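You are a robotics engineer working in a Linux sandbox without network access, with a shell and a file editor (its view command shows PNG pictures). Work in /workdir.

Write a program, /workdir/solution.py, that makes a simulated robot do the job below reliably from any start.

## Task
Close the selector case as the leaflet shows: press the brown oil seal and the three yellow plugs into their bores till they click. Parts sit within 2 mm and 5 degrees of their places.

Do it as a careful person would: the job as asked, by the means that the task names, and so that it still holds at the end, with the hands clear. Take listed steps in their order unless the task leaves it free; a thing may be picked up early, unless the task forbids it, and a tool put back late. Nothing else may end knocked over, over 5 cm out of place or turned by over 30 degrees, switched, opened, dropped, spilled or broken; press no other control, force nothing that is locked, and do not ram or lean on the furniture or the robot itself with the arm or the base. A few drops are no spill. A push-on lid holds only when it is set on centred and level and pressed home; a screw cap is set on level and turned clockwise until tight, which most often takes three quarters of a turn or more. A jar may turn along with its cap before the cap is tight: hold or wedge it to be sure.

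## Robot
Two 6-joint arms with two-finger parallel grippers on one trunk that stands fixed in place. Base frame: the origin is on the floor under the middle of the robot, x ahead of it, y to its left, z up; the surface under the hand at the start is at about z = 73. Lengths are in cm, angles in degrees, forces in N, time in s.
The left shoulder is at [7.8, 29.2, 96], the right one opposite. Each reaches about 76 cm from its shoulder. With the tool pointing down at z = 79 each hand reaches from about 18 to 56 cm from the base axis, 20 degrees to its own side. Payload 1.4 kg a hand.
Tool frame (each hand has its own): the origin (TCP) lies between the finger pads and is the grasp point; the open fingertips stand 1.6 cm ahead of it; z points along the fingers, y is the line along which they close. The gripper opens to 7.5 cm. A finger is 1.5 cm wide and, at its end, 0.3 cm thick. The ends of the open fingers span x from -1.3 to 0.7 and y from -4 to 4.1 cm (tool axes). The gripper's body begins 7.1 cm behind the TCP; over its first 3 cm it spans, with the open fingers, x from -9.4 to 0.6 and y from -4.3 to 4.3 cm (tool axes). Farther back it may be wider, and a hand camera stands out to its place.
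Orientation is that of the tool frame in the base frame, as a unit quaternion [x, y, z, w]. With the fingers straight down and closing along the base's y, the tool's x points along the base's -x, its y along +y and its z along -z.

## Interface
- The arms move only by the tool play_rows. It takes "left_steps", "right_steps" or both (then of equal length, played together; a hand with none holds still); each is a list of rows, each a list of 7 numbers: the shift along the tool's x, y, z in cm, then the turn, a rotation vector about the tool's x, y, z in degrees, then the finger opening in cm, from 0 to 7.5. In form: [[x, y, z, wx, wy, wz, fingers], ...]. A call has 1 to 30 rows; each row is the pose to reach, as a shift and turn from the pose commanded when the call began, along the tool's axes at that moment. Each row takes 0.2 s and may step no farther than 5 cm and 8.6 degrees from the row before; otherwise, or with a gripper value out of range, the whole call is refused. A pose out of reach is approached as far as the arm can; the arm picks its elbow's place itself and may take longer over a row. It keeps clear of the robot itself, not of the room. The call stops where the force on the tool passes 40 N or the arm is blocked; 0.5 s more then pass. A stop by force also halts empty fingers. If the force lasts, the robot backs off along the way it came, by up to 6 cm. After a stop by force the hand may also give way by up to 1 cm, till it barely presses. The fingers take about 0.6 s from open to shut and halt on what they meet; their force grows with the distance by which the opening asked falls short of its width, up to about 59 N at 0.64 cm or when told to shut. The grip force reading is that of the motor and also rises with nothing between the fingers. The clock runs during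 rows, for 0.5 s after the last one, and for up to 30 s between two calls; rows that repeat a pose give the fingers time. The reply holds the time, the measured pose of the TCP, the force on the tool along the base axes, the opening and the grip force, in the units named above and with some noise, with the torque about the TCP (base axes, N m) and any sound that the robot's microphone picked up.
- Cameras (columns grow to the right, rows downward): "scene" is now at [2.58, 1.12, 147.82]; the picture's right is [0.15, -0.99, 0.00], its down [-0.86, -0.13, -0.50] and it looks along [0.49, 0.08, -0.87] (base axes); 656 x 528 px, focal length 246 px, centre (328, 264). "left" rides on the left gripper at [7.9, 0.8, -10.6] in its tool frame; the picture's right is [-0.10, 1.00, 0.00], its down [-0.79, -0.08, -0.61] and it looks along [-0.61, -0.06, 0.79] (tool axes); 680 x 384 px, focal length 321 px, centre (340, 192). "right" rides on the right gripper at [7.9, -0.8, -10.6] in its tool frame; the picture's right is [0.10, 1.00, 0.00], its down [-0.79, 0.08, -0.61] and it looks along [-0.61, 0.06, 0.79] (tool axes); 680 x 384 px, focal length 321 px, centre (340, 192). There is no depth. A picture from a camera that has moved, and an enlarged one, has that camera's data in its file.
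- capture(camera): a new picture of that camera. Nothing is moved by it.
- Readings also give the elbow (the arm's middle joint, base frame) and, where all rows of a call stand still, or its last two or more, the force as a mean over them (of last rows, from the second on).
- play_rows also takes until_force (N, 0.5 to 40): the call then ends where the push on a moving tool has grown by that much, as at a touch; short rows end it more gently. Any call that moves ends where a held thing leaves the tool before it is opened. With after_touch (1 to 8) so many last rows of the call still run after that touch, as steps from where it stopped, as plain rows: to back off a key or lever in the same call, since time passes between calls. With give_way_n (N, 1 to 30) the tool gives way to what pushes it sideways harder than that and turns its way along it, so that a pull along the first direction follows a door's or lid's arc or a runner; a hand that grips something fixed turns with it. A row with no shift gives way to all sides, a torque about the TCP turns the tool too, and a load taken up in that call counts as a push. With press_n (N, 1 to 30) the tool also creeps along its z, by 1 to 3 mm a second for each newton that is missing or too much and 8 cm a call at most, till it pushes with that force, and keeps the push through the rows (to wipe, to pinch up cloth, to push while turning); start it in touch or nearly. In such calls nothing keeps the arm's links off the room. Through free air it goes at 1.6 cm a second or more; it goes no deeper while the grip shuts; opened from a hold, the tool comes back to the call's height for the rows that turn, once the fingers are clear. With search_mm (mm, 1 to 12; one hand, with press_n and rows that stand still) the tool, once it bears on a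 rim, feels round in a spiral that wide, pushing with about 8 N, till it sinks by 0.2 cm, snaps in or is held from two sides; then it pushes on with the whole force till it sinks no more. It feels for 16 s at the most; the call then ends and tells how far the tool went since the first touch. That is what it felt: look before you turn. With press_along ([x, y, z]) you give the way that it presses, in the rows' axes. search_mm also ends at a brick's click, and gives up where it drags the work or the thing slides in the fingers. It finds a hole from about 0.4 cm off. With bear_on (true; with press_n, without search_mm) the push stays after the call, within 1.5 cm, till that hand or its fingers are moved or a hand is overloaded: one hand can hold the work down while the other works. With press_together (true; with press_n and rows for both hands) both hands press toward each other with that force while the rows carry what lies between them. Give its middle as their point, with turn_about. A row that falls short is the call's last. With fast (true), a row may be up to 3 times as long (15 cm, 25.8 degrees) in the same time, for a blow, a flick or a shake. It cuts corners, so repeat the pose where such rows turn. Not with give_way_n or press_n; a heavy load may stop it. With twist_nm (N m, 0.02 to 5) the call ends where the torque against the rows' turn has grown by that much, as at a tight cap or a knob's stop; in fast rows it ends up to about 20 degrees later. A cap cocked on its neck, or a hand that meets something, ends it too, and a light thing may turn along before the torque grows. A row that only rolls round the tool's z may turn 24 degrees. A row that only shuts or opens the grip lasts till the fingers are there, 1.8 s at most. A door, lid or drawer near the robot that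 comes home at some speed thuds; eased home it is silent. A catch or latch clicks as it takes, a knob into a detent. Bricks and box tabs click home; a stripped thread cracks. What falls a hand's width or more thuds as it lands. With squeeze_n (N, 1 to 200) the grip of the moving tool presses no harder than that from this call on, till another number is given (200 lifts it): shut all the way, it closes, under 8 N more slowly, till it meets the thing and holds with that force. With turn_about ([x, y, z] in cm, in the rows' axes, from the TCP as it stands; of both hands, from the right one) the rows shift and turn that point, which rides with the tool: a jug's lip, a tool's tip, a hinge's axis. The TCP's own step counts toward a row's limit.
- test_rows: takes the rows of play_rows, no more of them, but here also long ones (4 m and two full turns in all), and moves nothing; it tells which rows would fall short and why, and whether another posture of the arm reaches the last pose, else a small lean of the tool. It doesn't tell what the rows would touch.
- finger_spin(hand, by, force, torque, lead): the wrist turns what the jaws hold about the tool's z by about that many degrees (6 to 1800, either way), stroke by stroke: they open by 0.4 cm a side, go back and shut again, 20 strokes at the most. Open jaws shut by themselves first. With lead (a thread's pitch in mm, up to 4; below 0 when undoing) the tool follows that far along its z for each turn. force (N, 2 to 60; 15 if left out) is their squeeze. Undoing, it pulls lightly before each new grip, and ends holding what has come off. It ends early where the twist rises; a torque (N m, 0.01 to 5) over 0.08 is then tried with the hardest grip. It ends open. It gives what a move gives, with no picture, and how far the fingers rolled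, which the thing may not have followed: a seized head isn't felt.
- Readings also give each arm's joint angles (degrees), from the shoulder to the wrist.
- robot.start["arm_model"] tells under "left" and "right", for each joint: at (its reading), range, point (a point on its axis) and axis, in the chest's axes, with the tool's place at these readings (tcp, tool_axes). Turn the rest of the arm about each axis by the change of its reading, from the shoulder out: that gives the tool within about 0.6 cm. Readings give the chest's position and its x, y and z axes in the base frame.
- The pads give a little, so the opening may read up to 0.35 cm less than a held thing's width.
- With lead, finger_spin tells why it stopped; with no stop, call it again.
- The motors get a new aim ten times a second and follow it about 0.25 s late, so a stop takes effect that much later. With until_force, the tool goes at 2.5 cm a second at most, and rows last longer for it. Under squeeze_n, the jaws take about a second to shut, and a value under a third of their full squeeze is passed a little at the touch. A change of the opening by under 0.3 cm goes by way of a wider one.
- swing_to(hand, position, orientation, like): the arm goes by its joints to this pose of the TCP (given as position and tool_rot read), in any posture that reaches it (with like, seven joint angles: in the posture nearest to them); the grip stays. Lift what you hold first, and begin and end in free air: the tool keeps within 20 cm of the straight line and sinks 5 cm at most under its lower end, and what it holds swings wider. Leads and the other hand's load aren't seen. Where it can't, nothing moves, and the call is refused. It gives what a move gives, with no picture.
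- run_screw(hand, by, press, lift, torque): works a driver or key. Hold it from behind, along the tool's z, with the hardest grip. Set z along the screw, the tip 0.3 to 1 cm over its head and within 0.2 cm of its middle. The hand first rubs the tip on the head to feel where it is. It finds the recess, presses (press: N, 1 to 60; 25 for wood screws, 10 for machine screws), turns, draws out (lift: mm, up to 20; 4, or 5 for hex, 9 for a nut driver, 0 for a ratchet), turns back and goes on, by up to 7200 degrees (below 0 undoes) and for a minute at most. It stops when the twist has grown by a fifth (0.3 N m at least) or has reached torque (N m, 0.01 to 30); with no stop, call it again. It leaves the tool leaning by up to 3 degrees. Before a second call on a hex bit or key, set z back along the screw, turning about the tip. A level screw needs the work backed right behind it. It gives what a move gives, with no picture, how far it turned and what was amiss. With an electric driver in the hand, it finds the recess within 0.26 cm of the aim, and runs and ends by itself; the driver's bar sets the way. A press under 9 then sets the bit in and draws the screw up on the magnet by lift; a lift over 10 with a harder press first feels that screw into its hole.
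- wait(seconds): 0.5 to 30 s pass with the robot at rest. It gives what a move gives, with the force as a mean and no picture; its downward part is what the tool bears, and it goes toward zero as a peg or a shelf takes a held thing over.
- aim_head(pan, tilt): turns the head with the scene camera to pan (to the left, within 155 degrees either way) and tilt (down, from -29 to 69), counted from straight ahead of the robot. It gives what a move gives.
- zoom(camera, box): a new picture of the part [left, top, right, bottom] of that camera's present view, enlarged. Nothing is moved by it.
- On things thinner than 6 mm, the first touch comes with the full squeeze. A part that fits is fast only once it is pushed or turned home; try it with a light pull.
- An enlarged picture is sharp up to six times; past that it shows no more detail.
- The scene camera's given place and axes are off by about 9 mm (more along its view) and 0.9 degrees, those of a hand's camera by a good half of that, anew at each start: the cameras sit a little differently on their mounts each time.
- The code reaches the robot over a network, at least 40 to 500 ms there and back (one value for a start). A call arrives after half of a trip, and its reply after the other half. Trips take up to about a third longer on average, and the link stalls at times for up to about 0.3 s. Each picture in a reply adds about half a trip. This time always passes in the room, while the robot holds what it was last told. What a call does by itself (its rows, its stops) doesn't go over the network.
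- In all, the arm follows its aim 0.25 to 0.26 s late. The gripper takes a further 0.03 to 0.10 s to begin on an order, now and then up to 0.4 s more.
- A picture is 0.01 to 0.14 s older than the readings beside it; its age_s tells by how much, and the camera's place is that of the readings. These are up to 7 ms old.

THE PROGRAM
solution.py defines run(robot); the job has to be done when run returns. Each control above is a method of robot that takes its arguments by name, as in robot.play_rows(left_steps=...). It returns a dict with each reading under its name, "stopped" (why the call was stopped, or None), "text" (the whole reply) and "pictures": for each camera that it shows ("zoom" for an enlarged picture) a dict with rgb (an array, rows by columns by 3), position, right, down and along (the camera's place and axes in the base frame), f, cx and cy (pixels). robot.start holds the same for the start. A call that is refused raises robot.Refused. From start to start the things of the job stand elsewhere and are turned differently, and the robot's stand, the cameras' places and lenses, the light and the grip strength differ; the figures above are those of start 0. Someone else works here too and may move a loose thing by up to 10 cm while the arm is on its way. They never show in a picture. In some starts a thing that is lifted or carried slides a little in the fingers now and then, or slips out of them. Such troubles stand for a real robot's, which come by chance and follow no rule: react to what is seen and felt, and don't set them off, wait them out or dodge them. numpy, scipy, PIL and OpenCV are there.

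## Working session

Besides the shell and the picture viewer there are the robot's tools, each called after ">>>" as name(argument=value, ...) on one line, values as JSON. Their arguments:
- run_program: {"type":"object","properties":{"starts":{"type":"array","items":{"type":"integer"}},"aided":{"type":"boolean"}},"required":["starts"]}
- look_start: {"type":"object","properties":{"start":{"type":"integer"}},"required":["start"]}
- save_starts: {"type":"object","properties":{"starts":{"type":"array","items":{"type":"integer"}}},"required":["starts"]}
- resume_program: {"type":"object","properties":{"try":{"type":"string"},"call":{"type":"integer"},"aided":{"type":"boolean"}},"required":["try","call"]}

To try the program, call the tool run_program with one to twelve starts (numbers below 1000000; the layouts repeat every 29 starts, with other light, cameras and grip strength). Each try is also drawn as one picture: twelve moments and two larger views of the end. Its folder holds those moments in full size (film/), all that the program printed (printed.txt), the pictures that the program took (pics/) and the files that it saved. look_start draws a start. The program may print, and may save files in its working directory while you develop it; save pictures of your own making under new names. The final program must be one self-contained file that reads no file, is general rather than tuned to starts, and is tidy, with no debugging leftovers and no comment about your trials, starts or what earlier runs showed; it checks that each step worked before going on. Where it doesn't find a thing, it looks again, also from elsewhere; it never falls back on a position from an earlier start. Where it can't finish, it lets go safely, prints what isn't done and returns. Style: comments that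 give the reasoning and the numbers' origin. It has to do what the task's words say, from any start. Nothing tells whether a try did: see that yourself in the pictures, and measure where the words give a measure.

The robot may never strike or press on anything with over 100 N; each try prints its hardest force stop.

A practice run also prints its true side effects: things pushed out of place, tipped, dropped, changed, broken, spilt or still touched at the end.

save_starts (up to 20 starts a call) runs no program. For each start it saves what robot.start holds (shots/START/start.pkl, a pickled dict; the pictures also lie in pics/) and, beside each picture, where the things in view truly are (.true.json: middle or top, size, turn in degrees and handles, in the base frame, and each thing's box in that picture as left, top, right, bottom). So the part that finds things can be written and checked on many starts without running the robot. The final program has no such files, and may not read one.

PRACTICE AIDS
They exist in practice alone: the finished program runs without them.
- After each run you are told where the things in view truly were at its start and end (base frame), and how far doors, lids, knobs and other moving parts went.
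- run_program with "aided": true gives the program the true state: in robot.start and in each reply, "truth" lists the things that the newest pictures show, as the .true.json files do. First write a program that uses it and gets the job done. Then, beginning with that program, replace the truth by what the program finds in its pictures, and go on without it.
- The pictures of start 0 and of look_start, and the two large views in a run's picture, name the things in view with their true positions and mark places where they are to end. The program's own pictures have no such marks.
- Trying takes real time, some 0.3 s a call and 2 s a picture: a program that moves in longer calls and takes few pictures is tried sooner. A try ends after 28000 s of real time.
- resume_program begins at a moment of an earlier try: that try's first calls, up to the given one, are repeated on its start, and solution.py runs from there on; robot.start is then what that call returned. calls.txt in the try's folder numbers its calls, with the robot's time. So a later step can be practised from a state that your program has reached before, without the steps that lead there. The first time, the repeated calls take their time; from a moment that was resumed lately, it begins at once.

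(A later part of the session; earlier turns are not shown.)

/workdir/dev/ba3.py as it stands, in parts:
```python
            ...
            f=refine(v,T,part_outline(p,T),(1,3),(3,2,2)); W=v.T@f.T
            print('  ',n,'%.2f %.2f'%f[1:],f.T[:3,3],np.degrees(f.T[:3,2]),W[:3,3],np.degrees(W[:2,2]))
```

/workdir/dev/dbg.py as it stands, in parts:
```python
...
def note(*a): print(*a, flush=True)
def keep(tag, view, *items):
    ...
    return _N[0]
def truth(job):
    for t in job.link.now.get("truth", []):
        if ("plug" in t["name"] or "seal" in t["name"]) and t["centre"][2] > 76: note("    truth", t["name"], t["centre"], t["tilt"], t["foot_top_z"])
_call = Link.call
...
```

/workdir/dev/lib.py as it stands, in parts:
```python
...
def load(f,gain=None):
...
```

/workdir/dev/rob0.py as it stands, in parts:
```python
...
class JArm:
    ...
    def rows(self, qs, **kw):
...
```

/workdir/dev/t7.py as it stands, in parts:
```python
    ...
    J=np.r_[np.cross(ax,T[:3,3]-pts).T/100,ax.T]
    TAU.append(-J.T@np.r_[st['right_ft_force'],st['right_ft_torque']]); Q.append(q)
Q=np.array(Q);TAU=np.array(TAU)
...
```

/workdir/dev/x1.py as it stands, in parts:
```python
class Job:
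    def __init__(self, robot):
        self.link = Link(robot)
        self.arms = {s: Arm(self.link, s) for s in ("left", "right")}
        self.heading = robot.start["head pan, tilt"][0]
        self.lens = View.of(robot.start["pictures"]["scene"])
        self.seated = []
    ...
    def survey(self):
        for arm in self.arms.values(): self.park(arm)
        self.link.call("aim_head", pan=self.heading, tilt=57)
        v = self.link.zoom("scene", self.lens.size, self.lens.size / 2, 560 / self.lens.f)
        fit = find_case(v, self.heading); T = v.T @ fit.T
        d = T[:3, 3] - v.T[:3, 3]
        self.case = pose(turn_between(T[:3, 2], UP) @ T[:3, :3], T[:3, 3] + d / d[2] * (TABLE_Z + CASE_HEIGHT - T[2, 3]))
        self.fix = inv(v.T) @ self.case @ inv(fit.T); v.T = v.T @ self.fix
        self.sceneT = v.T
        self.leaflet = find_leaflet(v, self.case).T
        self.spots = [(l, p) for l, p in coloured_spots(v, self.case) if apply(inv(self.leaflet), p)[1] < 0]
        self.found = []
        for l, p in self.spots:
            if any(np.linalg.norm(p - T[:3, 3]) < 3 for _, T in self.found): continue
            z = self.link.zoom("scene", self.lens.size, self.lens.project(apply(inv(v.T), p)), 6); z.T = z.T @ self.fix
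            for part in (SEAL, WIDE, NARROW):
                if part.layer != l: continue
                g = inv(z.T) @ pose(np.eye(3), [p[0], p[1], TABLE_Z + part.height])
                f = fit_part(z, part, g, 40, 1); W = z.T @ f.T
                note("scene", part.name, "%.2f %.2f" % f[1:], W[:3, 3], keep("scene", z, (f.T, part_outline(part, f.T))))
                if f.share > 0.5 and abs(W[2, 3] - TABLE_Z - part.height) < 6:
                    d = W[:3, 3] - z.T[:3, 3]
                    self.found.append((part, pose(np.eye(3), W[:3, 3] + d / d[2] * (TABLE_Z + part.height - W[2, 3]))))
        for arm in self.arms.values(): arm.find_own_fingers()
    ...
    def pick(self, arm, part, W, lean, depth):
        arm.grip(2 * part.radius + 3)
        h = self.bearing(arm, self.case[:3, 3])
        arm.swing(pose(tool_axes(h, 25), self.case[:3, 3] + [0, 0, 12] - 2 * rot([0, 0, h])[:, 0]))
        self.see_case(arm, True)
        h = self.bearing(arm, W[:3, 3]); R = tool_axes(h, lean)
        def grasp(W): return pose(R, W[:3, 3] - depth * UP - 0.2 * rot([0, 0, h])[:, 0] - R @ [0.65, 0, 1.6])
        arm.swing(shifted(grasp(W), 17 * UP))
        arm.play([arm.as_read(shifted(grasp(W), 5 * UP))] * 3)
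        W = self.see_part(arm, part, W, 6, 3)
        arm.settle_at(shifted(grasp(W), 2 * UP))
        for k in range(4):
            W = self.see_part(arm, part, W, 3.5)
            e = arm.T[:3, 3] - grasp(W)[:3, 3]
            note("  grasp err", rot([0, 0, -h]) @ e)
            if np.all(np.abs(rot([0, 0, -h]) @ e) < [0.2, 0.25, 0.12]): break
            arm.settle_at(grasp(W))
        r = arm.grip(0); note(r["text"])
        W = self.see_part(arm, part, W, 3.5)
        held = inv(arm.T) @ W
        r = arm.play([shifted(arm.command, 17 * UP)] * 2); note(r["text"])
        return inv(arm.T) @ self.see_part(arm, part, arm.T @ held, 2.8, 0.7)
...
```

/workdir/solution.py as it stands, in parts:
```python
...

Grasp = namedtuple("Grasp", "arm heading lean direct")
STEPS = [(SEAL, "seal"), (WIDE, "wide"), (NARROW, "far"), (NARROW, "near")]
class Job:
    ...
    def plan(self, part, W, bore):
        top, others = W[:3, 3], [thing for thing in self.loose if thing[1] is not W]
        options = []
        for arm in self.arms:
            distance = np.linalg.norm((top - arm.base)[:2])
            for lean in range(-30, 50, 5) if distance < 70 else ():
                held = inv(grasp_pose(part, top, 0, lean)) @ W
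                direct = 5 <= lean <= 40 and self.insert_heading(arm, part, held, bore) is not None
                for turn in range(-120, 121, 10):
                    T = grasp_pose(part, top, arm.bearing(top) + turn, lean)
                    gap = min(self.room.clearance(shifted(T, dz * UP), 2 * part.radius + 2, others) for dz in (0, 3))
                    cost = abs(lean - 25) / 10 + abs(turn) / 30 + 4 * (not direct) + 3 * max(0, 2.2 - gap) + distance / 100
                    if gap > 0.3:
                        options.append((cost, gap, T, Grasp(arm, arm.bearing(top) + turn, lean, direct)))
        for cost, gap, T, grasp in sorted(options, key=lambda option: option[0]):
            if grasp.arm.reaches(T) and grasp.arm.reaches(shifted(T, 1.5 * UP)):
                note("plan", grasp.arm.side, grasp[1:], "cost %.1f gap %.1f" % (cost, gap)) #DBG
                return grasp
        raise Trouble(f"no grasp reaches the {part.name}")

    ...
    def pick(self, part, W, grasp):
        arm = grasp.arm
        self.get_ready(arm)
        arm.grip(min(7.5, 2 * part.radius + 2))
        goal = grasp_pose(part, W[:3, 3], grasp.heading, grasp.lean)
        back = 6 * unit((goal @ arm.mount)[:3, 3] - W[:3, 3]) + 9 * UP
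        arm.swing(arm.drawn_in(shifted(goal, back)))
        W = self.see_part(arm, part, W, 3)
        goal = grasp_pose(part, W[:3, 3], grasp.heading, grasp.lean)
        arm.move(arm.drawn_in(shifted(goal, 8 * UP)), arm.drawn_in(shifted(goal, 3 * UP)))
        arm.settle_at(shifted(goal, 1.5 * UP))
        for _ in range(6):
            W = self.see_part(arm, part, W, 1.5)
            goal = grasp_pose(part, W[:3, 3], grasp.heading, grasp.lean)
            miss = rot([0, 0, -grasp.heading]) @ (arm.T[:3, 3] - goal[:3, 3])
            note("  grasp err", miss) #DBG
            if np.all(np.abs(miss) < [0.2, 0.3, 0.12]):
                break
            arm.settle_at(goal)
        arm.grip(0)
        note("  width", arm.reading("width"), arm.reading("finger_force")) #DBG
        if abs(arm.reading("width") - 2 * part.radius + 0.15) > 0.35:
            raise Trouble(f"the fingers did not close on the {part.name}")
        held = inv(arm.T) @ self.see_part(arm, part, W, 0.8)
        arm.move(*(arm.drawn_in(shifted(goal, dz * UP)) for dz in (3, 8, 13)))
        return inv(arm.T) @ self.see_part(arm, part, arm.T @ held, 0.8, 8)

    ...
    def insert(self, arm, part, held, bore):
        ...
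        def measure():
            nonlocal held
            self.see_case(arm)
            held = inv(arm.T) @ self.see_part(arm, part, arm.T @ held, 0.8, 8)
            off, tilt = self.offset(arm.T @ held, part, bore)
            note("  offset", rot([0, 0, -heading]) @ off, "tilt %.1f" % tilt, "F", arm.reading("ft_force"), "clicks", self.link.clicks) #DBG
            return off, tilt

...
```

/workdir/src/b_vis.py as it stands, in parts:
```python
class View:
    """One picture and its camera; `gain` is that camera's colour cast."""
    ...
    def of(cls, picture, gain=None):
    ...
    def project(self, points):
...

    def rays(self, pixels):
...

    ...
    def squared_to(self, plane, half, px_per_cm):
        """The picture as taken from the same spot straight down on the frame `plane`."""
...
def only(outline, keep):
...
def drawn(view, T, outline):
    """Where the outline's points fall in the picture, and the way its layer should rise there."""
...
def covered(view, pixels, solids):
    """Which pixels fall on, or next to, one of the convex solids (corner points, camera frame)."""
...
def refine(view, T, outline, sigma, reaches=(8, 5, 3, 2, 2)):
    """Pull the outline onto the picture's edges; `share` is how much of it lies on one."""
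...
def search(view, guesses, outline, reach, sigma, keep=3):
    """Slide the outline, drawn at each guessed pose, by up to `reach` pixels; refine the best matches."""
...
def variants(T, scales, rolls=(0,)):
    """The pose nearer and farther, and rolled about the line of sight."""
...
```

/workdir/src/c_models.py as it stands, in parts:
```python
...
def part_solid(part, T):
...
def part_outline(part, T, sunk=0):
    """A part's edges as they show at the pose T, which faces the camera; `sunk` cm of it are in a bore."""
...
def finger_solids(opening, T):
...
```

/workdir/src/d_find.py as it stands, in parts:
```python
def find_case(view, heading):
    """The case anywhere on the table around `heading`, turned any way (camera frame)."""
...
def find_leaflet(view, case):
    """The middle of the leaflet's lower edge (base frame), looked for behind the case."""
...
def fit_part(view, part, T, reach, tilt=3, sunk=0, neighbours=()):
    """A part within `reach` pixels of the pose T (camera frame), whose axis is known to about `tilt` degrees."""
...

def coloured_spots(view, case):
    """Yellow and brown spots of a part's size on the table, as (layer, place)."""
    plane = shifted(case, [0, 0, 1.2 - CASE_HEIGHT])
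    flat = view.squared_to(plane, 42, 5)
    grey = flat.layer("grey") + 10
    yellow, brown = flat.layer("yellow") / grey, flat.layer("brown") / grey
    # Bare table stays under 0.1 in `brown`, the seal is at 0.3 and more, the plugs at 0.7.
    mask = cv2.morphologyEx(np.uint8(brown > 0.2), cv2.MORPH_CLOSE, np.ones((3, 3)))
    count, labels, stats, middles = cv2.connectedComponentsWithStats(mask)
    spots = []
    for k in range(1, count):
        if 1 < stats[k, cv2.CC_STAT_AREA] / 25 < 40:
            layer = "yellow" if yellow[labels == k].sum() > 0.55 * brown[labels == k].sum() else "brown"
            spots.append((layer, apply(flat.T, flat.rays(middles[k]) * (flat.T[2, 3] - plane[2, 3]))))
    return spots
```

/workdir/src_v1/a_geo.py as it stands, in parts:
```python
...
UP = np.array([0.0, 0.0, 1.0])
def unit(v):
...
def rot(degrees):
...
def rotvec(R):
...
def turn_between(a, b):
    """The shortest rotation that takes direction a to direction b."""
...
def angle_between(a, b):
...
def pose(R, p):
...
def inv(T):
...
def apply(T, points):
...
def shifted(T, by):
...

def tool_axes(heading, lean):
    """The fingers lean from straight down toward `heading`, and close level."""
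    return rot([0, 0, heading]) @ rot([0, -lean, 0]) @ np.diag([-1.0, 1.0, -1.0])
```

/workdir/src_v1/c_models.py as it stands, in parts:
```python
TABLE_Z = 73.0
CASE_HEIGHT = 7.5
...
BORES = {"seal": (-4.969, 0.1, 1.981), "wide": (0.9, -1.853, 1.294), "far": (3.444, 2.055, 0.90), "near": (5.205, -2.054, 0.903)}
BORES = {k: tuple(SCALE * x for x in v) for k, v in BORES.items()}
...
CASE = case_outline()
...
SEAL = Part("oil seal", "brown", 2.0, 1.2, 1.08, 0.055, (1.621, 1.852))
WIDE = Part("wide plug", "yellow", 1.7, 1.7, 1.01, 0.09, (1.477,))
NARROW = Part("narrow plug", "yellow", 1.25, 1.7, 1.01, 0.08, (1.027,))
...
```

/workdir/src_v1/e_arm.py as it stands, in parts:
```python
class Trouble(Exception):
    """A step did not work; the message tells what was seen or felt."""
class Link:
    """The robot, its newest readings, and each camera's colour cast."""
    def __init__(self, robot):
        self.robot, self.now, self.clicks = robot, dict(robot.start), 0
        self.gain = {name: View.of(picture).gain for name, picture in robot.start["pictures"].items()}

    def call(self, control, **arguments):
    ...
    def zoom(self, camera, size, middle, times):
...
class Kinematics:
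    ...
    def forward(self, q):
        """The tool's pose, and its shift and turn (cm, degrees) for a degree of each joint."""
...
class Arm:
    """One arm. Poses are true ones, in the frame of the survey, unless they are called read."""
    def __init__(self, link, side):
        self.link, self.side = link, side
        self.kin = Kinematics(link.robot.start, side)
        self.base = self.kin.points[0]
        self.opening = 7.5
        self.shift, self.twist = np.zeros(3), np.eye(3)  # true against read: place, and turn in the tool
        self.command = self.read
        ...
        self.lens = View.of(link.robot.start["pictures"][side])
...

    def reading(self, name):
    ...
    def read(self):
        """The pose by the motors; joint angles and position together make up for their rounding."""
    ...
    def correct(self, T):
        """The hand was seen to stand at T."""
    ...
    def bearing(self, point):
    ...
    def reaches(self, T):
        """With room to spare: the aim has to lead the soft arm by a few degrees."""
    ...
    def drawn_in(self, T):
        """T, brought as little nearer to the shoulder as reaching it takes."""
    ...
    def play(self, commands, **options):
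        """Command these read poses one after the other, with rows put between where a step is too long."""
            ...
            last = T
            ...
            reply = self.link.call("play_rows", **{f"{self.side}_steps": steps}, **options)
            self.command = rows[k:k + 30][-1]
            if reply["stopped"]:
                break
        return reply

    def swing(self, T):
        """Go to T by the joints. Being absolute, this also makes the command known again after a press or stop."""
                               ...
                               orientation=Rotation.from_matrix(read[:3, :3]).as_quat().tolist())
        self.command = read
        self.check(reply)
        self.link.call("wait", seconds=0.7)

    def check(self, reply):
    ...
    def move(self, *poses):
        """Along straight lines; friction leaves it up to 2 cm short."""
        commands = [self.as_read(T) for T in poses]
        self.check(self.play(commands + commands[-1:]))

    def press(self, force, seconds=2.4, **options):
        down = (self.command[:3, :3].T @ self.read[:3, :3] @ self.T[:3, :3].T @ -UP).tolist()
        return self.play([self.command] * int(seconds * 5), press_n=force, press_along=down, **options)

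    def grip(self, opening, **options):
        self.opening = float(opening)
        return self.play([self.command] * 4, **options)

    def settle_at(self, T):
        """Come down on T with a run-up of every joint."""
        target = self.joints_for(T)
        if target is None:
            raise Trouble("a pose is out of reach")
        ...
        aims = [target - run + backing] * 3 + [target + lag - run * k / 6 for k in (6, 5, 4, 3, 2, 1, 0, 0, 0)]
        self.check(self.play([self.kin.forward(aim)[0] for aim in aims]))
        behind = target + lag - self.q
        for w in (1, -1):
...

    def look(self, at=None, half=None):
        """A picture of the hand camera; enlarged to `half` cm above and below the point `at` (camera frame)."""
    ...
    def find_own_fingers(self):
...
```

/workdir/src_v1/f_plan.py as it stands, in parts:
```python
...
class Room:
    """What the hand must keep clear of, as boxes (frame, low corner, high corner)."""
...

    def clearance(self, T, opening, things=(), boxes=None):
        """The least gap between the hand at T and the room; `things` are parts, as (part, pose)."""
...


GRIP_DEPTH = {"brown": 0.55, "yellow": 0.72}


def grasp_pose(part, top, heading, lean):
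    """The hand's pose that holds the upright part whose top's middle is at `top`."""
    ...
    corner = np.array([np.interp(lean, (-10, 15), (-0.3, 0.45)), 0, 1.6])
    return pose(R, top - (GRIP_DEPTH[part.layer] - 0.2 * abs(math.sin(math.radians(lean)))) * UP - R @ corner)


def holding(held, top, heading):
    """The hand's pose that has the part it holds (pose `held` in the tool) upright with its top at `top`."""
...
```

```bash
cd /workdir; python - <<'E'
def sub(f,a,b):
    s=open(f).read(); assert s.count(a)==1,(f,a,s.count(a)); open(f,'w').write(s.replace(a,b))
sub('src/e_arm.py','''            self.command = rows[k:k + 30][-1]
            if reply["stopped"]:
                break
        return reply
''','''            self.command = self.read if reply["stopped"] else rows[k:k + 30][-1]
            self.check(reply)
''')
sub('src/e_arm.py','''        self.check(self.play(commands + commands[-1:]))
''','''        self.play(commands + commands[-1:])

    def back_off(self, cm):
        """Straight up from wherever the command stands."""
        self.play([shifted(self.command, cm * UP)] * 2)
''')
sub('src/e_arm.py','''        return self.play([self.command] * int(seconds * 5), press_n=force, press_along=down, **options)
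''','''        self.play([self.command] * int(seconds * 5), press_n=force, press_along=down, **options)
''')
sub('src/e_arm.py','''        return self.play([self.command] * 4, **options)
''','''        self.play([self.command] * 4, **options)

    def holds(self, part):
        """Shut pads give by about 0.17 cm."""
        return self.opening == 0 and abs(self.reading("width") - 2 * part.radius + 0.17) < 0.3
''')
sub('src/e_arm.py','''        self.check(self.play([self.kin.forward(aim)[0] for aim in aims]))
''','''        self.play([self.kin.forward(aim)[0] for aim in aims])
''')
sub('src/e_arm.py','''        self.opening = 7.5
''','''        self.opening, self.parked, self.calibrated = 7.5, False, False
''')
sub('src/e_arm.py','''        self.command = read
        self.check(reply)
''','''        self.command, self.parked = self.read if reply["stopped"] else read, False
        self.check(reply)
''')
sub('src/f_plan.py','''    def clearance(self''','''    def standing(self, eye, point, height):
        """Where a part's top is, seen from `eye` toward `point`: on the case, on its plate or on the table."""
        for frame, low, high in self.boxes[:2]:
            top = at_height(eye, point, frame[2, 3] + high[2] + height)
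            local = apply(inv(frame), top)[:2]
            if np.all((low[:2] < local) & (local < high[:2])):
                return top
        return at_height(eye, point, TABLE_Z + height)

    def clearance(self''')
sub('src/f_plan.py','"brown": 0.55','"brown": 0.65')
sub('src/a_geo.py','''def tool_axes(''','''def upright(point):
    return pose(np.eye(3), point)


def at_height(eye, point, z):
    """Where the line of sight from `eye` through `point` has the height z."""
    return eye + (point - eye) * (z - eye[2]) / (point[2] - eye[2])


def levelled(T, eye, z):
    """A thing seen at T, put level and at the height z, which is known better than the camera's place."""
    return pose(turn_between(T[:3, 2], UP) @ T[:3, :3], at_height(eye, T[:3, 3], z))


def tool_axes(''')
s=open('src/d_find.py').read()
a=s.index('def coloured_spots')
s=s[:a]+'''def coloured_spots(view, case, ignored=()):
    """Yellow and brown spots of a part's size, as (layer, place on the table); `ignored` are solids."""
    plane = shifted(case, [0, 0, 1.2 - CASE_HEIGHT])
    flat = view.squared_to(plane, 42, 5)
    grey = flat.layer("grey") + 10
    yellow, brown = flat.layer("yellow") / grey, flat.layer("brown") / grey
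    # Bare table stays under 0.1 in `brown`, the seal is at 0.3 and more, the plugs at 0.7.
    mask = cv2.morphologyEx(np.uint8(brown > 0.2), cv2.MORPH_CLOSE, np.ones((3, 3)))
    pixels = np.argwhere(mask)[:, ::-1]
    mask[tuple(pixels.T[::-1])] = ~covered(flat, pixels, [apply(inv(flat.T), solid) for solid in ignored])
    count, labels, stats, middles = cv2.connectedComponentsWithStats(mask)
    spots = []
    for k in range(1, count):
        if 1 < stats[k, cv2.CC_STAT_AREA] / 25 < 40:
            layer = "yellow" if yellow[labels == k].sum() > 0.55 * brown[labels == k].sum() else "brown"
            spots.append((layer, apply(flat.T, flat.rays(middles[k]) * (flat.T[2, 3] - plane[2, 3]))))
    return spots
'''
open('src/d_find.py','w').write(s)
E
cat > src/g_job.py <<'E'


Grasp = namedtuple("Grasp", "arm heading lean direct")
STEPS = [(SEAL, "seal"), (WIDE, "wide"), (NARROW, "far"), (NARROW, "near")]


class Job:
    def __init__(self, robot):
        self.link = Link(robot)
        self.arms = [Arm(self.link, side) for side in ("left", "right")]
        self.heading = robot.start["head pan, tilt"][0]
        self.lens = View.of(robot.start["pictures"]["scene"])
        self.head_mount = np.eye(4)
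        self.loose = []  # (part, pose of its top)
        self.fitted, self.clicked = {}, set()  # the part in each bore; the bores whose click was heard

    # ---- Looking with the head

    def park(self, arm):
        if not arm.parked:
            heading = self.heading if arm.base[1] * self.heading < 0 else self.heading / 3
            arm.swing(pose(tool_axes(heading, 35), np.r_[arm.base[:2], 110] + 23 * rot([0, 0, heading])[:, 0]))
            arm.parked = True

    def scene(self, middle, f):
        view = self.link.zoom("scene", self.lens.size, middle, f / self.lens.f)
        view.T = view.T @ self.head_mount
        return view

    def overview(self, turn=0):
        if abs(self.link.now["head pan, tilt"][0] - self.heading - turn) + abs(self.link.now["head pan, tilt"][1] - 57) > 1:
            self.link.call("aim_head", pan=self.heading + turn, tilt=57)
        return self.scene(self.lens.size / 2, 560)

    def find_work(self):
        for turn in (0, -30, 30, -60, 60):
            view = self.overview(turn)
            fit = find_case(view, self.heading + turn)
            if fit.share > 0.6:
                break
        else:
            raise Trouble("the selector case was not found")
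        self.heading += turn
        self.case = levelled(view.T @ fit.T, view.T[:3, 3], TABLE_Z + CASE_HEIGHT)
        self.head_mount = inv(view.T) @ self.case @ inv(fit.T)
        view.T = view.T @ self.head_mount
        fit = find_leaflet(view, self.case)
        note("leaflet %.2f" % fit.share, (inv(self.case) @ fit.T)[:3, 3], "case", self.case[:3, 3], rotvec(self.case[:3, :3])) #DBG
        self.room = Room(self.case, levelled(fit.T, view.T[:3, 3], TABLE_Z) if fit.share > 0.3 else None)

    def bore(self, name):
        return apply(self.case, [*BORES[name][:2], 0])

    def seat(self, part, bore):
        return upright(self.bore(bore) + (part.height - SEAT_DEPTH) * UP)

    def seated(self):
        return [(part, self.seat(part, bore)) for bore, part in self.fitted.items()]

    def parts_in(self, view, closer):
        """The loose parts in a view; `closer` takes an enlarged picture of a point (camera frame)."""
        found, eye = [], view.T[:3, 3]
        for layer, spot in coloured_spots(view, self.case, [part_solid(*thing) for thing in self.seated()]):
            on_leaflet = self.room.leaflet is not None and apply(inv(self.room.leaflet), spot)[1] > 0
            if on_leaflet or any(np.linalg.norm(self.room.standing(eye, spot, 1) - W[:3, 3]) < 3 for _, W in found):
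                continue
            near = closer(apply(inv(view.T), spot))
            for part in (SEAL, WIDE, NARROW):
                if part.layer == layer:
                    T = inv(near.T) @ upright(self.room.standing(eye, spot, part.height))
                    fit = fit_part(near, part, T, 2.4 * near.f / T[2, 3], 1)
                    seen = (near.T @ fit.T)[:3, 3]
                    top = self.room.standing(eye, seen, part.height)
                    n = keep("scene", near, (fit.T, part_outline(part, fit.T))) #DBG
                    # The two sizes of plug are told apart by the distance at which each would fit.
                    if fit.share > 0.5 and np.linalg.norm(seen - top) < 0.06 * T[2, 3]:
                        found.append((part, upright(top)))
                        note("scene", n, part.name, "%.2f %.2f" % fit[1:], seen, "in case", apply(inv(self.case), top)) #DBG
        return found

    def find_loose(self, part):
        for turn in (0, -25, 25):
            self.loose = self.parts_in(self.overview(turn), lambda at: self.scene(self.lens.project(at), 6 * self.lens.f))
            if any(kind is part for kind, _ in self.loose):
                return
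        raise Trouble(f"no loose {part.name} was found")

    # ---- Looking with a hand

    def see_case(self, arm, rough=False, held=()):
        view = arm.look()
        T = inv(view.T) @ self.case
        if rough:
            fit = search(view, variants(T, (0.8, 0.9, 1, 1.11, 1.24), (-6, 0, 6)), CASE, 100, (3, 5))
        else:
            fit = search(view, variants(T, (0.94, 1, 1.06)), CASE, 30, (1, 2))
        solids = [part_solid(part, fit.T @ inv(self.case) @ W) for part, W in self.seated()]
        solids += [part_solid(part, inv(arm.mount) @ T) for part, T in held]
        solids += finger_solids(arm.reading("width"), inv(arm.mount))
        fit = refine(view, fit.T, only(CASE, ~covered(view, drawn(view, fit.T, CASE)[0], solids)), (1, 2), (3, 2, 2))
        n = keep("case", view, (fit.T, CASE)) #DBG
        if fit.share < 0.45:
            raise Trouble(f"the {arm.side} camera does not show the case")
        arm.correct(self.case @ inv(fit.T) @ inv(arm.mount))
        note("  case", n, "%.2f %.2f" % fit[1:], "shift", arm.shift, "twist", rotvec(arm.twist)) #DBG

    def see_part(self, arm, part, W, doubt, tilt=3):
        camera = inv(arm.T @ arm.mount)
        T = camera @ W
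        view = arm.look(T[:3, 3], part.radius + 0.6 + doubt)
        in_bore = any(np.linalg.norm((W[:3, 3] - self.bore(bore))[:2]) < 0.3 for bore in BORES)
        sunk = np.clip(self.case[2, 3] + part.height - W[2, 3], 0, SEAT_DEPTH) * in_bore
        neighbours = [part_solid(kind, camera @ other) for kind, other in self.seated() if np.linalg.norm((other - W)[:2, 3]) > 1]
        fit = fit_part(view, part, T, doubt * view.f / T[2, 3], tilt, sunk, neighbours)
        n = keep("part", view, (fit.T, part_outline(part, fit.T, sunk))) #DBG
        note("  part", n, "%.2f %.2f" % fit[1:], (view.T @ fit.T)[:3, 3], np.degrees((view.T @ fit.T)[:2, 2]), "in tool", (arm.mount @ fit.T)[:3, 3], np.degrees((arm.mount @ fit.T)[:3, 2])) #DBG
        if fit.share < 0.45 or abs((view.T @ fit.T - W)[2, 3]) > 1 + doubt / 2:
            raise Trouble(f"the {arm.side} camera does not show the {part.name} where it should be")
        return view.T @ fit.T

    def see_held(self, arm, part):
        """Things slide in the fingers, so the part's pose in the tool is measured anew each time."""
        if not arm.holds(part):
            raise Trouble(f"the {part.name} is not between the fingers")
        arm.held = inv(arm.T) @ self.see_part(arm, part, arm.T @ arm.held, 0.8, 8)

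    def offset(self, W, part, bore):
        """The part's foot against its bore's mouth: how far aside, how deep, and its tilt."""
        off = apply(W, [0, 0, -part.height]) - self.bore(bore)
        note("  offset", off, "tilt %.1f" % angle_between(W[:3, 2], UP), "clicks", self.link.clicks, "F", self.link.now["left_ft_force"], self.link.now["right_ft_force"]) #DBG
        return np.hypot(*off[:2]), -off[2], angle_between(W[:3, 2], UP)

    def see_held_at(self, arm, part, bore):
        self.see_case(arm, held=[(part, arm.held)])
        self.see_held(arm, part)
        return self.offset(arm.T @ arm.held, part, bore)

    def calibrate(self, arm):
        if not arm.calibrated:
            arm.find_own_fingers()
            heading = arm.bearing(self.case[:3, 3])
            arm.swing(arm.drawn_in(pose(tool_axes(heading, 20), self.case[:3, 3] + 12 * UP - 4 * rot([0, 0, heading])[:, 0])))
            self.see_case(arm, rough=True)
            arm.calibrated = True

    # ---- Planning

    def heading_for(self, arm, part, held, top, others):
        """A heading at which the arm can set down what it holds with its top at `top`, or None."""
        others = [(kind, W) for kind, W in others if np.linalg.norm((W[:3, 3] - top)[:2]) > 1]
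        on_case = top[2] > self.case[2, 3]
        for turn in (0, -15, 15, -30, 30, -45, 45):
            T = holding(held, top, arm.bearing(top) + turn)
            gap = self.room.clearance(T, 2 * part.radius + 0.6, others, self.room.boxes[int(on_case):])
            if gap > (0.1 if on_case else 1.5) and arm.reaches(shifted(T, 2.7 * UP)) and arm.reaches(shifted(T, -1.3 * UP)):
                return arm.bearing(top) + turn
        return None

    def plan(self, part, W, bore):
        top, others = W[:3, 3], [thing for thing in self.loose + self.seated() if thing[1] is not W]
        options = []
        for arm in self.arms:
            distance = np.linalg.norm((top - arm.base)[:2])
            for lean in range(-30, 55, 5) if distance < 72 else ():
                held = inv(grasp_pose(part, top, 0, lean)) @ W
                direct = 5 <= lean <= 40 and self.heading_for(arm, part, held, self.seat(part, bore)[:3, 3], others) is not None
                for turn in range(-120, 121, 10):
                    T = grasp_pose(part, top, arm.bearing(top) + turn, lean)
                    gap = min(self.room.clearance(shifted(T, dz * UP), 2 * part.radius + 2, others) for dz in (0, 3))
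                    cost = abs(lean - 25) / 10 + abs(turn) / 30 + 4 * (not direct) + 3 * max(0, 2.2 - gap) + distance / 100
                    if gap > 0.3:
                        options.append((cost, gap, T, Grasp(arm, arm.bearing(top) + turn, lean, direct)))
        for cost, gap, T, grasp in sorted(options, key=lambda option: option[0]):
            if grasp.arm.reaches(T) and grasp.arm.reaches(shifted(T, 1.5 * UP)):
                note("plan", grasp.arm.side, grasp[1:], "cost %.1f gap %.1f" % (cost, gap)) #DBG
                return cost, W, grasp
        return math.inf, W, None

    # ---- Handling

    def pick(self, part, W, grasp):
        arm = grasp.arm
        self.calibrate(arm)
        arm.grip(2 * part.radius + 2)
        goal = grasp_pose(part, W[:3, 3], grasp.heading, grasp.lean)
        back = 6 * unit((goal @ arm.mount)[:3, 3] - W[:3, 3]) + 9 * UP
        arm.swing(arm.drawn_in(shifted(goal, back)))
        W = self.see_part(arm, part, W, 3)
        goal = grasp_pose(part, W[:3, 3], grasp.heading, grasp.lean)
        arm.move(arm.drawn_in(shifted(goal, 8 * UP)), arm.drawn_in(shifted(goal, 3 * UP)))
        arm.settle_at(shifted(goal, 1.5 * UP))
        for tries in range(7):
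            W = self.see_part(arm, part, W, 1.5)
            goal = grasp_pose(part, W[:3, 3], grasp.heading, grasp.lean)
            miss = rot([0, 0, -grasp.heading]) @ (arm.T[:3, 3] - goal[:3, 3])
            note("  grasp err", miss) #DBG
            if np.all(np.abs(miss) < np.array([0.2, 0.3, 0.12]) * (1 if tries < 4 else 1.6)):
                break
            arm.settle_at(goal)
        else:
            raise Trouble(f"the fingers did not come to rest around the {part.name}")
        arm.grip(0)
        note("  width", arm.reading("width"), arm.reading("finger_force")) #DBG
        arm.held = inv(arm.T) @ W
        self.see_held(arm, part)
        rise = self.case[2, 3] + 5.5 + part.height - W[2, 3]
        arm.move(*(arm.drawn_in(shifted(goal, dz * UP)) for dz in (3, rise / 2 + 1.5, rise)))
        self.see_held(arm, part)

    def release(self, arm, part):
        """The sprung arm is unloaded first, or it would jump as the fingers open."""
        arm.press(2, 1.6)
        arm.grip(2 * part.radius + 0.8)
        arm.back_off(4)

    def put_down(self, arm, part):
        """On a free spot of the table in front of the case, where either hand can take it at ease."""
        others = [thing for thing in self.loose if thing[1] is not self.target]
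        spots = [apply(self.case, [x, y, part.height - CASE_HEIGHT]) for x in range(-24, 25, 4) for y in (-14, -18)]
        for top in sorted(spots, key=lambda top: abs(np.linalg.norm((top - arm.base)[:2]) - 42) + abs(top[1]) / 3):
            heading = self.heading_for(arm, part, arm.held, top, others)
            if heading is not None and all(np.linalg.norm(W[:3, 3] - top) > 8 for _, W in others):
                break
        else:
            raise Trouble("no free spot is in reach")
        arm.swing(arm.drawn_in(holding(arm.held, top + 13 * UP, heading)))
        arm.move(holding(arm.held, top + 3 * UP, heading))
        arm.settle_at(holding(arm.held, top + UP, heading))
        self.release(arm, part)
        arm.back_off(8)

    def insert(self, arm, part, bore):
        heading = self.heading_for(arm, part, arm.held, self.seat(part, bore)[:3, 3], self.seated())
        if heading is None:
            raise Trouble(f"the {part.name} can't be brought to its bore as it is held")

        def over(gap):
            return holding(arm.held, self.bore(bore) + (part.height + gap) * UP, heading)

        for attempt in range(4):
            arm.swing(arm.drawn_in(over(5)))
            self.see_held_at(arm, part, bore)
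            arm.settle_at(over(1.5))
            self.see_held_at(arm, part, bore)
            clicks = self.link.clicks
            for tries in range(8):
                arm.settle_at(over(0.4))
                aside, depth, tilt = self.see_held_at(arm, part, bore)
                if aside < 0.08 + 0.01 * tries and tilt < 1.5 + 0.2 * tries and depth > -0.7:
                    break
            note(" press 7") #DBG
            arm.press(7, **({"search_mm": 3} if attempt else {}))
            if self.link.clicks == clicks and self.see_held_at(arm, part, bore)[0] < 0.2:
                note(" press 16") #DBG
                arm.press(16 if attempt < 2 else 24)
            truth(self) #DBG
            if self.link.clicks > clicks:
                self.clicked.add(bore)
            if bore in self.clicked or self.see_held_at(arm, part, bore)[1] > 0.35:
                self.fitted[bore] = part
                return self.release(arm, part)
            arm.press(2, 1.6)
            arm.back_off(4)
        raise Trouble(f"the {part.name} did not go into its bore")

    def is_home(self, arm, part, bore):
        self.see_case(arm)
        aside, depth, tilt = self.offset(self.see_part(arm, part, self.seat(part, bore), 0.8), part, bore)
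        truth(self) #DBG
        return bore in self.clicked and aside < 0.2 and depth > SEAT_DEPTH - 0.2 and tilt < 5

    def press_home(self, arm, part, bore):
        """Push on two opposite spots of the rim with the fingertips."""
        top = self.seat(part, bore)[:3, 3]
        for lean in (20, 25, 30, 35, 40, 10):
            held = inv(grasp_pose(part, top, 0, lean, 0)) @ upright(top)
            heading = self.heading_for(arm, part, held, top, self.seated())
            if heading is not None:
                break
        else:
            raise Trouble(f"the {part.name} is out of reach")
        arm.grip(part.radius + part.rim[0] - 0.35)
        for force in (16, 22, 28):
            arm.swing(arm.drawn_in(holding(held, top + 4 * UP, heading)))
            self.see_case(arm)
            for tries in range(8):
                arm.settle_at(holding(held, top + 0.8 * UP, heading))
                self.see_case(arm)
                miss = rot([0, 0, -heading]) @ ((arm.T @ held)[:3, 3] - top)
                note("  rim err", miss) #DBG
                if abs(miss[0]) < 0.2 and abs(miss[1]) < 0.08 + 0.01 * tries:
                    break
            clicks = self.link.clicks
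            note(" rim press", force) #DBG
            arm.press(force)
            if self.link.clicks > clicks:
                self.clicked.add(bore)
            keep("rim", arm.look((inv(arm.T @ arm.mount) @ upright(top))[:3, 3], 3)); note("F", arm.reading("ft_force")) #DBG
            arm.press(2, 1.6)
            arm.back_off(4)
            if self.is_home(arm, part, bore):
                return
        raise Trouble(f"the {part.name} did not click")

    def fit(self, part, bore):
        if bore not in self.fitted:
            self.find_loose(part)
            _, self.target, grasp = min((self.plan(part, W, bore) for kind, W in self.loose if kind is part), key=lambda plan: plan[0])
            if grasp is None:
                raise Trouble(f"no grasp reaches the {part.name}")
            self.arm = grasp.arm
            self.pick(part, self.target, grasp)
            if not grasp.direct:
                return False
            self.insert(self.arm, part, bore)
            if self.is_home(self.arm, part, bore):
                return True
        self.press_home(self.arm, part, bore)
        return True

    def clear_away(self, part):
        for arm in self.arms:
            if not arm.parked:
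                if arm.holds(part):
                    arm.back_off(max(0, self.case[2, 3] + 6.5 - arm.T[2, 3]))
                    self.put_down(arm, part)
                arm.back_off(max(0, self.case[2, 3] + 6.5 - arm.T[2, 3]))
                self.park(arm)


def run(robot):
    job = Job(robot)
    for arm in job.arms:
        job.park(arm)
    job.find_work()
    for part, bore in STEPS:
        note("==", part.name, bore, "t=%.0f" % job.link.now["time"]) #DBG
        for _ in range(4):
            try:
                done = job.fit(part, bore)
            except Trouble as trouble:
                print("TROUBLE", trouble)
                truth(job, 0) #DBG
                done = False
            job.clear_away(part)
            if done:
                break
        else:
            print("NOT DONE", part.name, bore)
    note("END", job.clicked, "t=%.0f" % job.link.now["time"]) #DBG
E
python - <<'E'
def sub(f,a,b):
    s=open(f).read(); assert s.count(a)==1,(f,a,s.count(a)); open(f,'w').write(s.replace(a,b))
sub('/workdir/src/f_plan.py','def grasp_pose(part, top, heading, lean):','def grasp_pose(part, top, heading, lean, depth=None):')
sub('/workdir/src/f_plan.py','''    return pose(R, top - (GRIP_DEPTH[part.layer] - 0.2''','''    depth = GRIP_DEPTH[part.layer] if depth is None else depth
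    return pose(R, top - (depth - 0.2''')
sub('/workdir/dev/dbg.py','def truth(job):','def truth(job, z=76):')
sub('/workdir/dev/dbg.py','t["centre"][2] > 76','t["centre"][2] > z')
E
dev/mk.sh; grep -n "time" runs/013_start9/pics/000_scene.json; python - <<'E'
import pickle
s=pickle.load(open('/workdir/shots/0/start.pkl','rb')); print([k for k in s])
E
```

```text
['stopped', 'text', 'time', 'left_position', 'left_tool_rot', 'left_ft_force', 'left_ft_torque', 'left_width', 'left_finger_force', 'left_joint angles', 'left_elbow', 'right_position', 'right_tool_rot', 'right_ft_force', 'right_ft_torque', 'right_width', 'right_finger_force', 'right_joint angles', 'right_elbow', 'chest position', 'chest axes', 'head pan, tilt', 'pictures', 'arm_model']
```

>>> run_program(starts=[8,9], aided=true)

```text
start 8: the program ran to its end; ended at 489 s after 354 calls; force stops 0; side effects: none; picture: runs/014_start8/film.png
truly, at the start (base frame, cm): oil seal middle [38.7, -5.9, 73.6], turned 89.0 degrees; wide bore plug middle [38.2, 17.8, 73.8], turned -174.0 degrees; narrow bore plug middle [54.9, -14.7, 73.8], turned -76.0 degrees; narrow bore plug middle [35.8, -12.9, 73.8], turned 109.0 degrees
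truly, at the end (base frame, cm): oil seal middle [53.7, 6.2, 80.5], turned 111.0 degrees; wide bore plug middle [51.7, 0.2, 80.7], turned 174.0 degrees; narrow bore plug middle [51.5, -4.2, 80.6], turned -94.0 degrees; narrow bore plug middle [55.7, -2.4, 80.7], turned 109.0 degrees; star knob middle [47.8, 40.7, 74.0], turned -90.0 degrees
 1.4 ]
  part 150 0.91 0.14 [ 54.65 -14.86  74.43] [0.54 0.73] in tool [0.24 0.11 1.11] [-25.1   -0.23 -51.51]
  grasp err [ 0.01 -0.1   0.1 ]
  width 2.3 52.0
  part 151 0.77 0.23 [ 54.72 -14.91  74.42] [0.38 0.79] in tool [ 0.22 -0.    1.09] [-25.05   0.06 -51.53]
  part 152 0.76 0.23 [ 54.53 -15.03  85.47] [1.97 1.12] in tool [ 0.19 -0.    1.14] [-25.03  -0.03 -51.54]
  case 153 1.00 0.12 shift [-0.71 -0.67 -0.2 ] twist [-1.54  1.63  4.46]
  part 154 0.82 0.10 [50.25 -4.69 85.66] [2.49 1.06] in tool [ 0.22 -0.01  1.09] [-25.     0.1  -51.55]
  offset [-1.03 -0.12  3.46] tilt 2.7 clicks 3 F [0.4, -0.1, -0.2] [6.3, 3.5, -0.8]
  case 155 0.97 0.11 shift [-0.5  -0.93 -0.09] twist [-1.31  1.51  4.7 ]
  part 156 0.70 0.15 [51.29 -4.88 83.59] [0.07 0.08] in tool [ 0.22 -0.    1.1 ] [-25.08   0.07 -51.51]
  offset [ 0.08 -0.29  1.39] tilt 0.1 clicks 3 F [0.8, -0.8, 0.3] [-2.6, -2.2, 1.9]
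  case 157 0.95 0.12 shift [-0.49 -0.95 -0.07] twist [-1.35  1.47  4.67]
  part 158 0.72 0.14 [51.34 -4.58 82.85] [-0.13 -0.34] in tool [ 0.21 -0.    1.11] [-25.05   0.13 -51.53]
  offset [0.13 0.03 0.65] tilt 0.4 clicks 3 F [0.1, -0.6, 1.3] [0.1, -0.7, 3.3]
  case 159 0.95 0.10 shift [-0.5  -0.97 -0.1 ] twist [-1.35  1.53  4.71]
  part 160 0.72 0.17 [51.28 -4.56 82.73] [ 0.01 -0.05] in tool [ 0.21 -0.    1.12] [-25.05   0.11 -51.53]
  offset [0.07 0.04 0.53] tilt 0.0 clicks 3 F [0.5, 0.0, 0.3] [-0.1, -0.8, 3.6]
 press 7
  case 161 0.93 0.13 shift [-0.5  -0.94 -0.  ] twist [-1.38  1.48  4.69]
  part 162 0.71 0.17 [51.24 -4.58 82.  ] [-0.04  0.02] in tool [ 0.22 -0.    1.1 ] [-25.05   0.12 -51.53]
  offset [ 0.03  0.02 -0.2 ] tilt 0.1 clicks 3 F [-0.1, -0.1, 0.4] [-2.0, -1.4, 9.9]
 press 16
  !! 346 play_rows None ['heard: snap']
    truth oil seal [53.7, 6.2, 80.5] 0 [79.9, 81.1]
    truth wide bore plug [51.7, 0.2, 80.7] 0 [79.8, 81.5]
    truth narrow bore plug [51.5, -4.2, 80.6] 0 [79.8, 81.5]
    truth narrow bore plug [55.7, -2.4, 80.7] 0 [79.8, 81.5]
  case 163 0.88 0.10 shift [-0.57 -0.93 -0.21] twist [-1.41  1.64  4.67]
  part 164 0.63 0.18 [51.27 -4.57 81.48] [-0.23 -0.26] in tool [-0.45  0.03  1.57] [-22.57  -0.2  -52.66]
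  offset [ 0.07  0.04 -0.72] tilt 0.3 clicks 4 F [0.2, -0.7, -0.2] [-3.4, -2.4, -3.6]
    truth oil seal [53.7, 6.2, 80.5] 0 [79.9, 81.1]
    truth wide bore plug [51.7, 0.2, 80.7] 0 [79.8, 81.5]
    truth narrow bore plug [51.5, -4.2, 80.6] 0 [79.8, 81.5]
    truth narrow bore plug [55.7, -2.4, 80.7] 0 [79.8, 81.5]
END {'wide', 'near', 'far'} t=489

start 9: the program ran to its end; ended at 761 s after 425 calls; force stops 0; side effects: none; picture: runs/014_start9/film.png
truly, at the start (base frame, cm): oil seal middle [38.7, 9.3, 73.6], turned -133.0 degrees; wide bore plug middle [50.7, 21.4, 73.8], turned -69.0 degrees; narrow bore plug middle [40.6, -5.6, 73.8], turned 37.0 degrees; narrow bore plug middle [57.7, 19.8, 73.8], turned 11.0 degrees; star knob middle [47.8, 40.7, 74.0], turned -90.0 degrees; star knob middle [55.3, 40.7, 74.0], turned -90.0 degrees
truly, at the end (base frame, cm): oil seal middle [53.7, 6.2, 80.5], turned -125.0 degrees; wide bore plug middle [51.7, 0.2, 80.7], turned -24.0 degrees; narrow bore plug middle [55.7, -2.4, 80.7], turned 32.0 degrees; narrow bore plug middle [51.5, -4.2, 80.6], turned -14.0 degrees; star knob middle [47.8, 40.7, 74.0], turned -90.0 degrees
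truly, parts that move: yellow tilting fixture turns from 0 (shut) to 40 (open) degrees: -0 at the start, -0 to -0 on the way, -0 at the end
9413073436, 25, True) cost 0.5 gap 3.1
  part 193 0.90 0.09 [59.15 18.34 74.34] [ 0.04 -0.32] in tool [-0.22  0.33 14.68] [-22.92  -0.83 -52.51]
  part 194 0.98 0.08 [59.16 18.17 74.4 ] [ 0.31 -0.37] in tool [ 0.84 -0.19  2.44] [-24.76  -0.36 -51.67]
  grasp err [-0.01  0.19  1.56]
  part 195 0.95 0.15 [59.2  18.17 74.37] [ 0.15 -0.37] in tool [0.07 0.02 0.99] [-24.22  -0.07 -51.93]
  grasp err [-0.09 -0.03 -0.08]
  width 2.36 51.4
  part 196 0.70 0.15 [59.22 18.15 74.36] [ 0.24 -0.31] in tool [ 0.03 -0.01  0.97] [-24.31   0.04 -51.88]
  part 197 0.75 0.13 [59.05 18.3  85.61] [ 1.83 -0.42] in tool [ 0.02 -0.01  0.99] [-24.34   0.08 -51.87]
  case 198 0.88 0.08 shift [ 1.51 -1.52 -0.08] twist [1.24 1.05 2.28]
  part 199 0.72 0.15 [53.08 -6.33 87.85] [-0.83  0.79] in tool [ 0.03 -0.    0.98] [-24.3    0.01 -51.89]
  offset [ 0.12 -0.35  5.65] tilt 1.1 clicks 3 F [-11.2, 8.2, -2.8] [-0.8, 1.2, -1.8]
  case 200 0.99 0.10 shift [ 1.63 -1.37 -0.05] twist [1.03 1.06 2.  ]
  part 201 0.64 0.12 [53.16 -5.81 83.81] [-0.15  0.07] in tool [ 0.02 -0.01  0.99] [-24.32   0.05 -51.88]
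  offset [0.19 0.19 1.61] tilt 0.2 clicks 3 F [0.4, 1.1, 2.5] [0.1, 0.4, -0.9]
  case 202 0.98 0.09 shift [ 1.65 -1.35 -0.03] twist [1.21 1.08 2.01]
  part 203 0.67 0.18 [52.97 -6.03 82.62] [0.09 0.06] in tool [ 0.03 -0.01  0.98] [-24.32   0.03 -51.88]
  offset [-0.02 -0.03  0.42] tilt 0.1 clicks 3 F [1.4, 0.9, 2.5] [0.0, 1.3, -1.0]
 press 7
  case 204 0.99 0.11 shift [ 1.61 -1.34  0.02] twist [1.2  1.18 2.11]
  part 205 0.68 0.14 [52.99 -6.03 81.93] [-0.08 -0.08] in tool [ 0.03 -0.    0.98] [-24.38   0.03 -51.85]
  offset [ 0.01 -0.02 -0.27] tilt 0.1 clicks 3 F [2.8, -0.7, 8.7] [-0.6, 1.4, -0.8]
 press 16
  !! 417 play_rows None ['heard: snap']
    truth oil seal [53.7, 6.2, 80.5] 0 [79.9, 81.1]
    truth wide bore plug [51.7, 0.2, 80.7] 0 [79.8, 81.5]
    truth narrow bore plug [55.7, -2.4, 80.7] 0 [79.8, 81.5]
    truth narrow bore plug [51.5, -4.2, 80.6] 0 [79.8, 81.5]
  case 206 0.99 0.09 shift [ 1.58 -1.29 -0.15] twist [1.07 1.37 2.09]
  part 207 0.98 0.10 [53.   -6.01 81.48] [-0.13  0.04] in tool [ 0.04 -0.25  2.05] [-23.19   0.8  -52.39]
  offset [ 0.02 -0.01 -0.72] tilt 0.1 clicks 4 F [-8.2, 7.5, -1.3] [-0.6, -0.2, -1.7]
    truth oil seal [53.7, 6.2, 80.5] 0 [79.9, 81.1]
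    truth wide bore plug [51.7, 0.2, 80.7] 0 [79.8, 81.5]
    truth narrow bore plug [55.7, -2.4, 80.7] 0 [79.8, 81.5]
    truth narrow bore plug [51.5, -4.2, 80.6] 0 [79.8, 81.5]
END {'far', 'wide', 'near'} t=761
```

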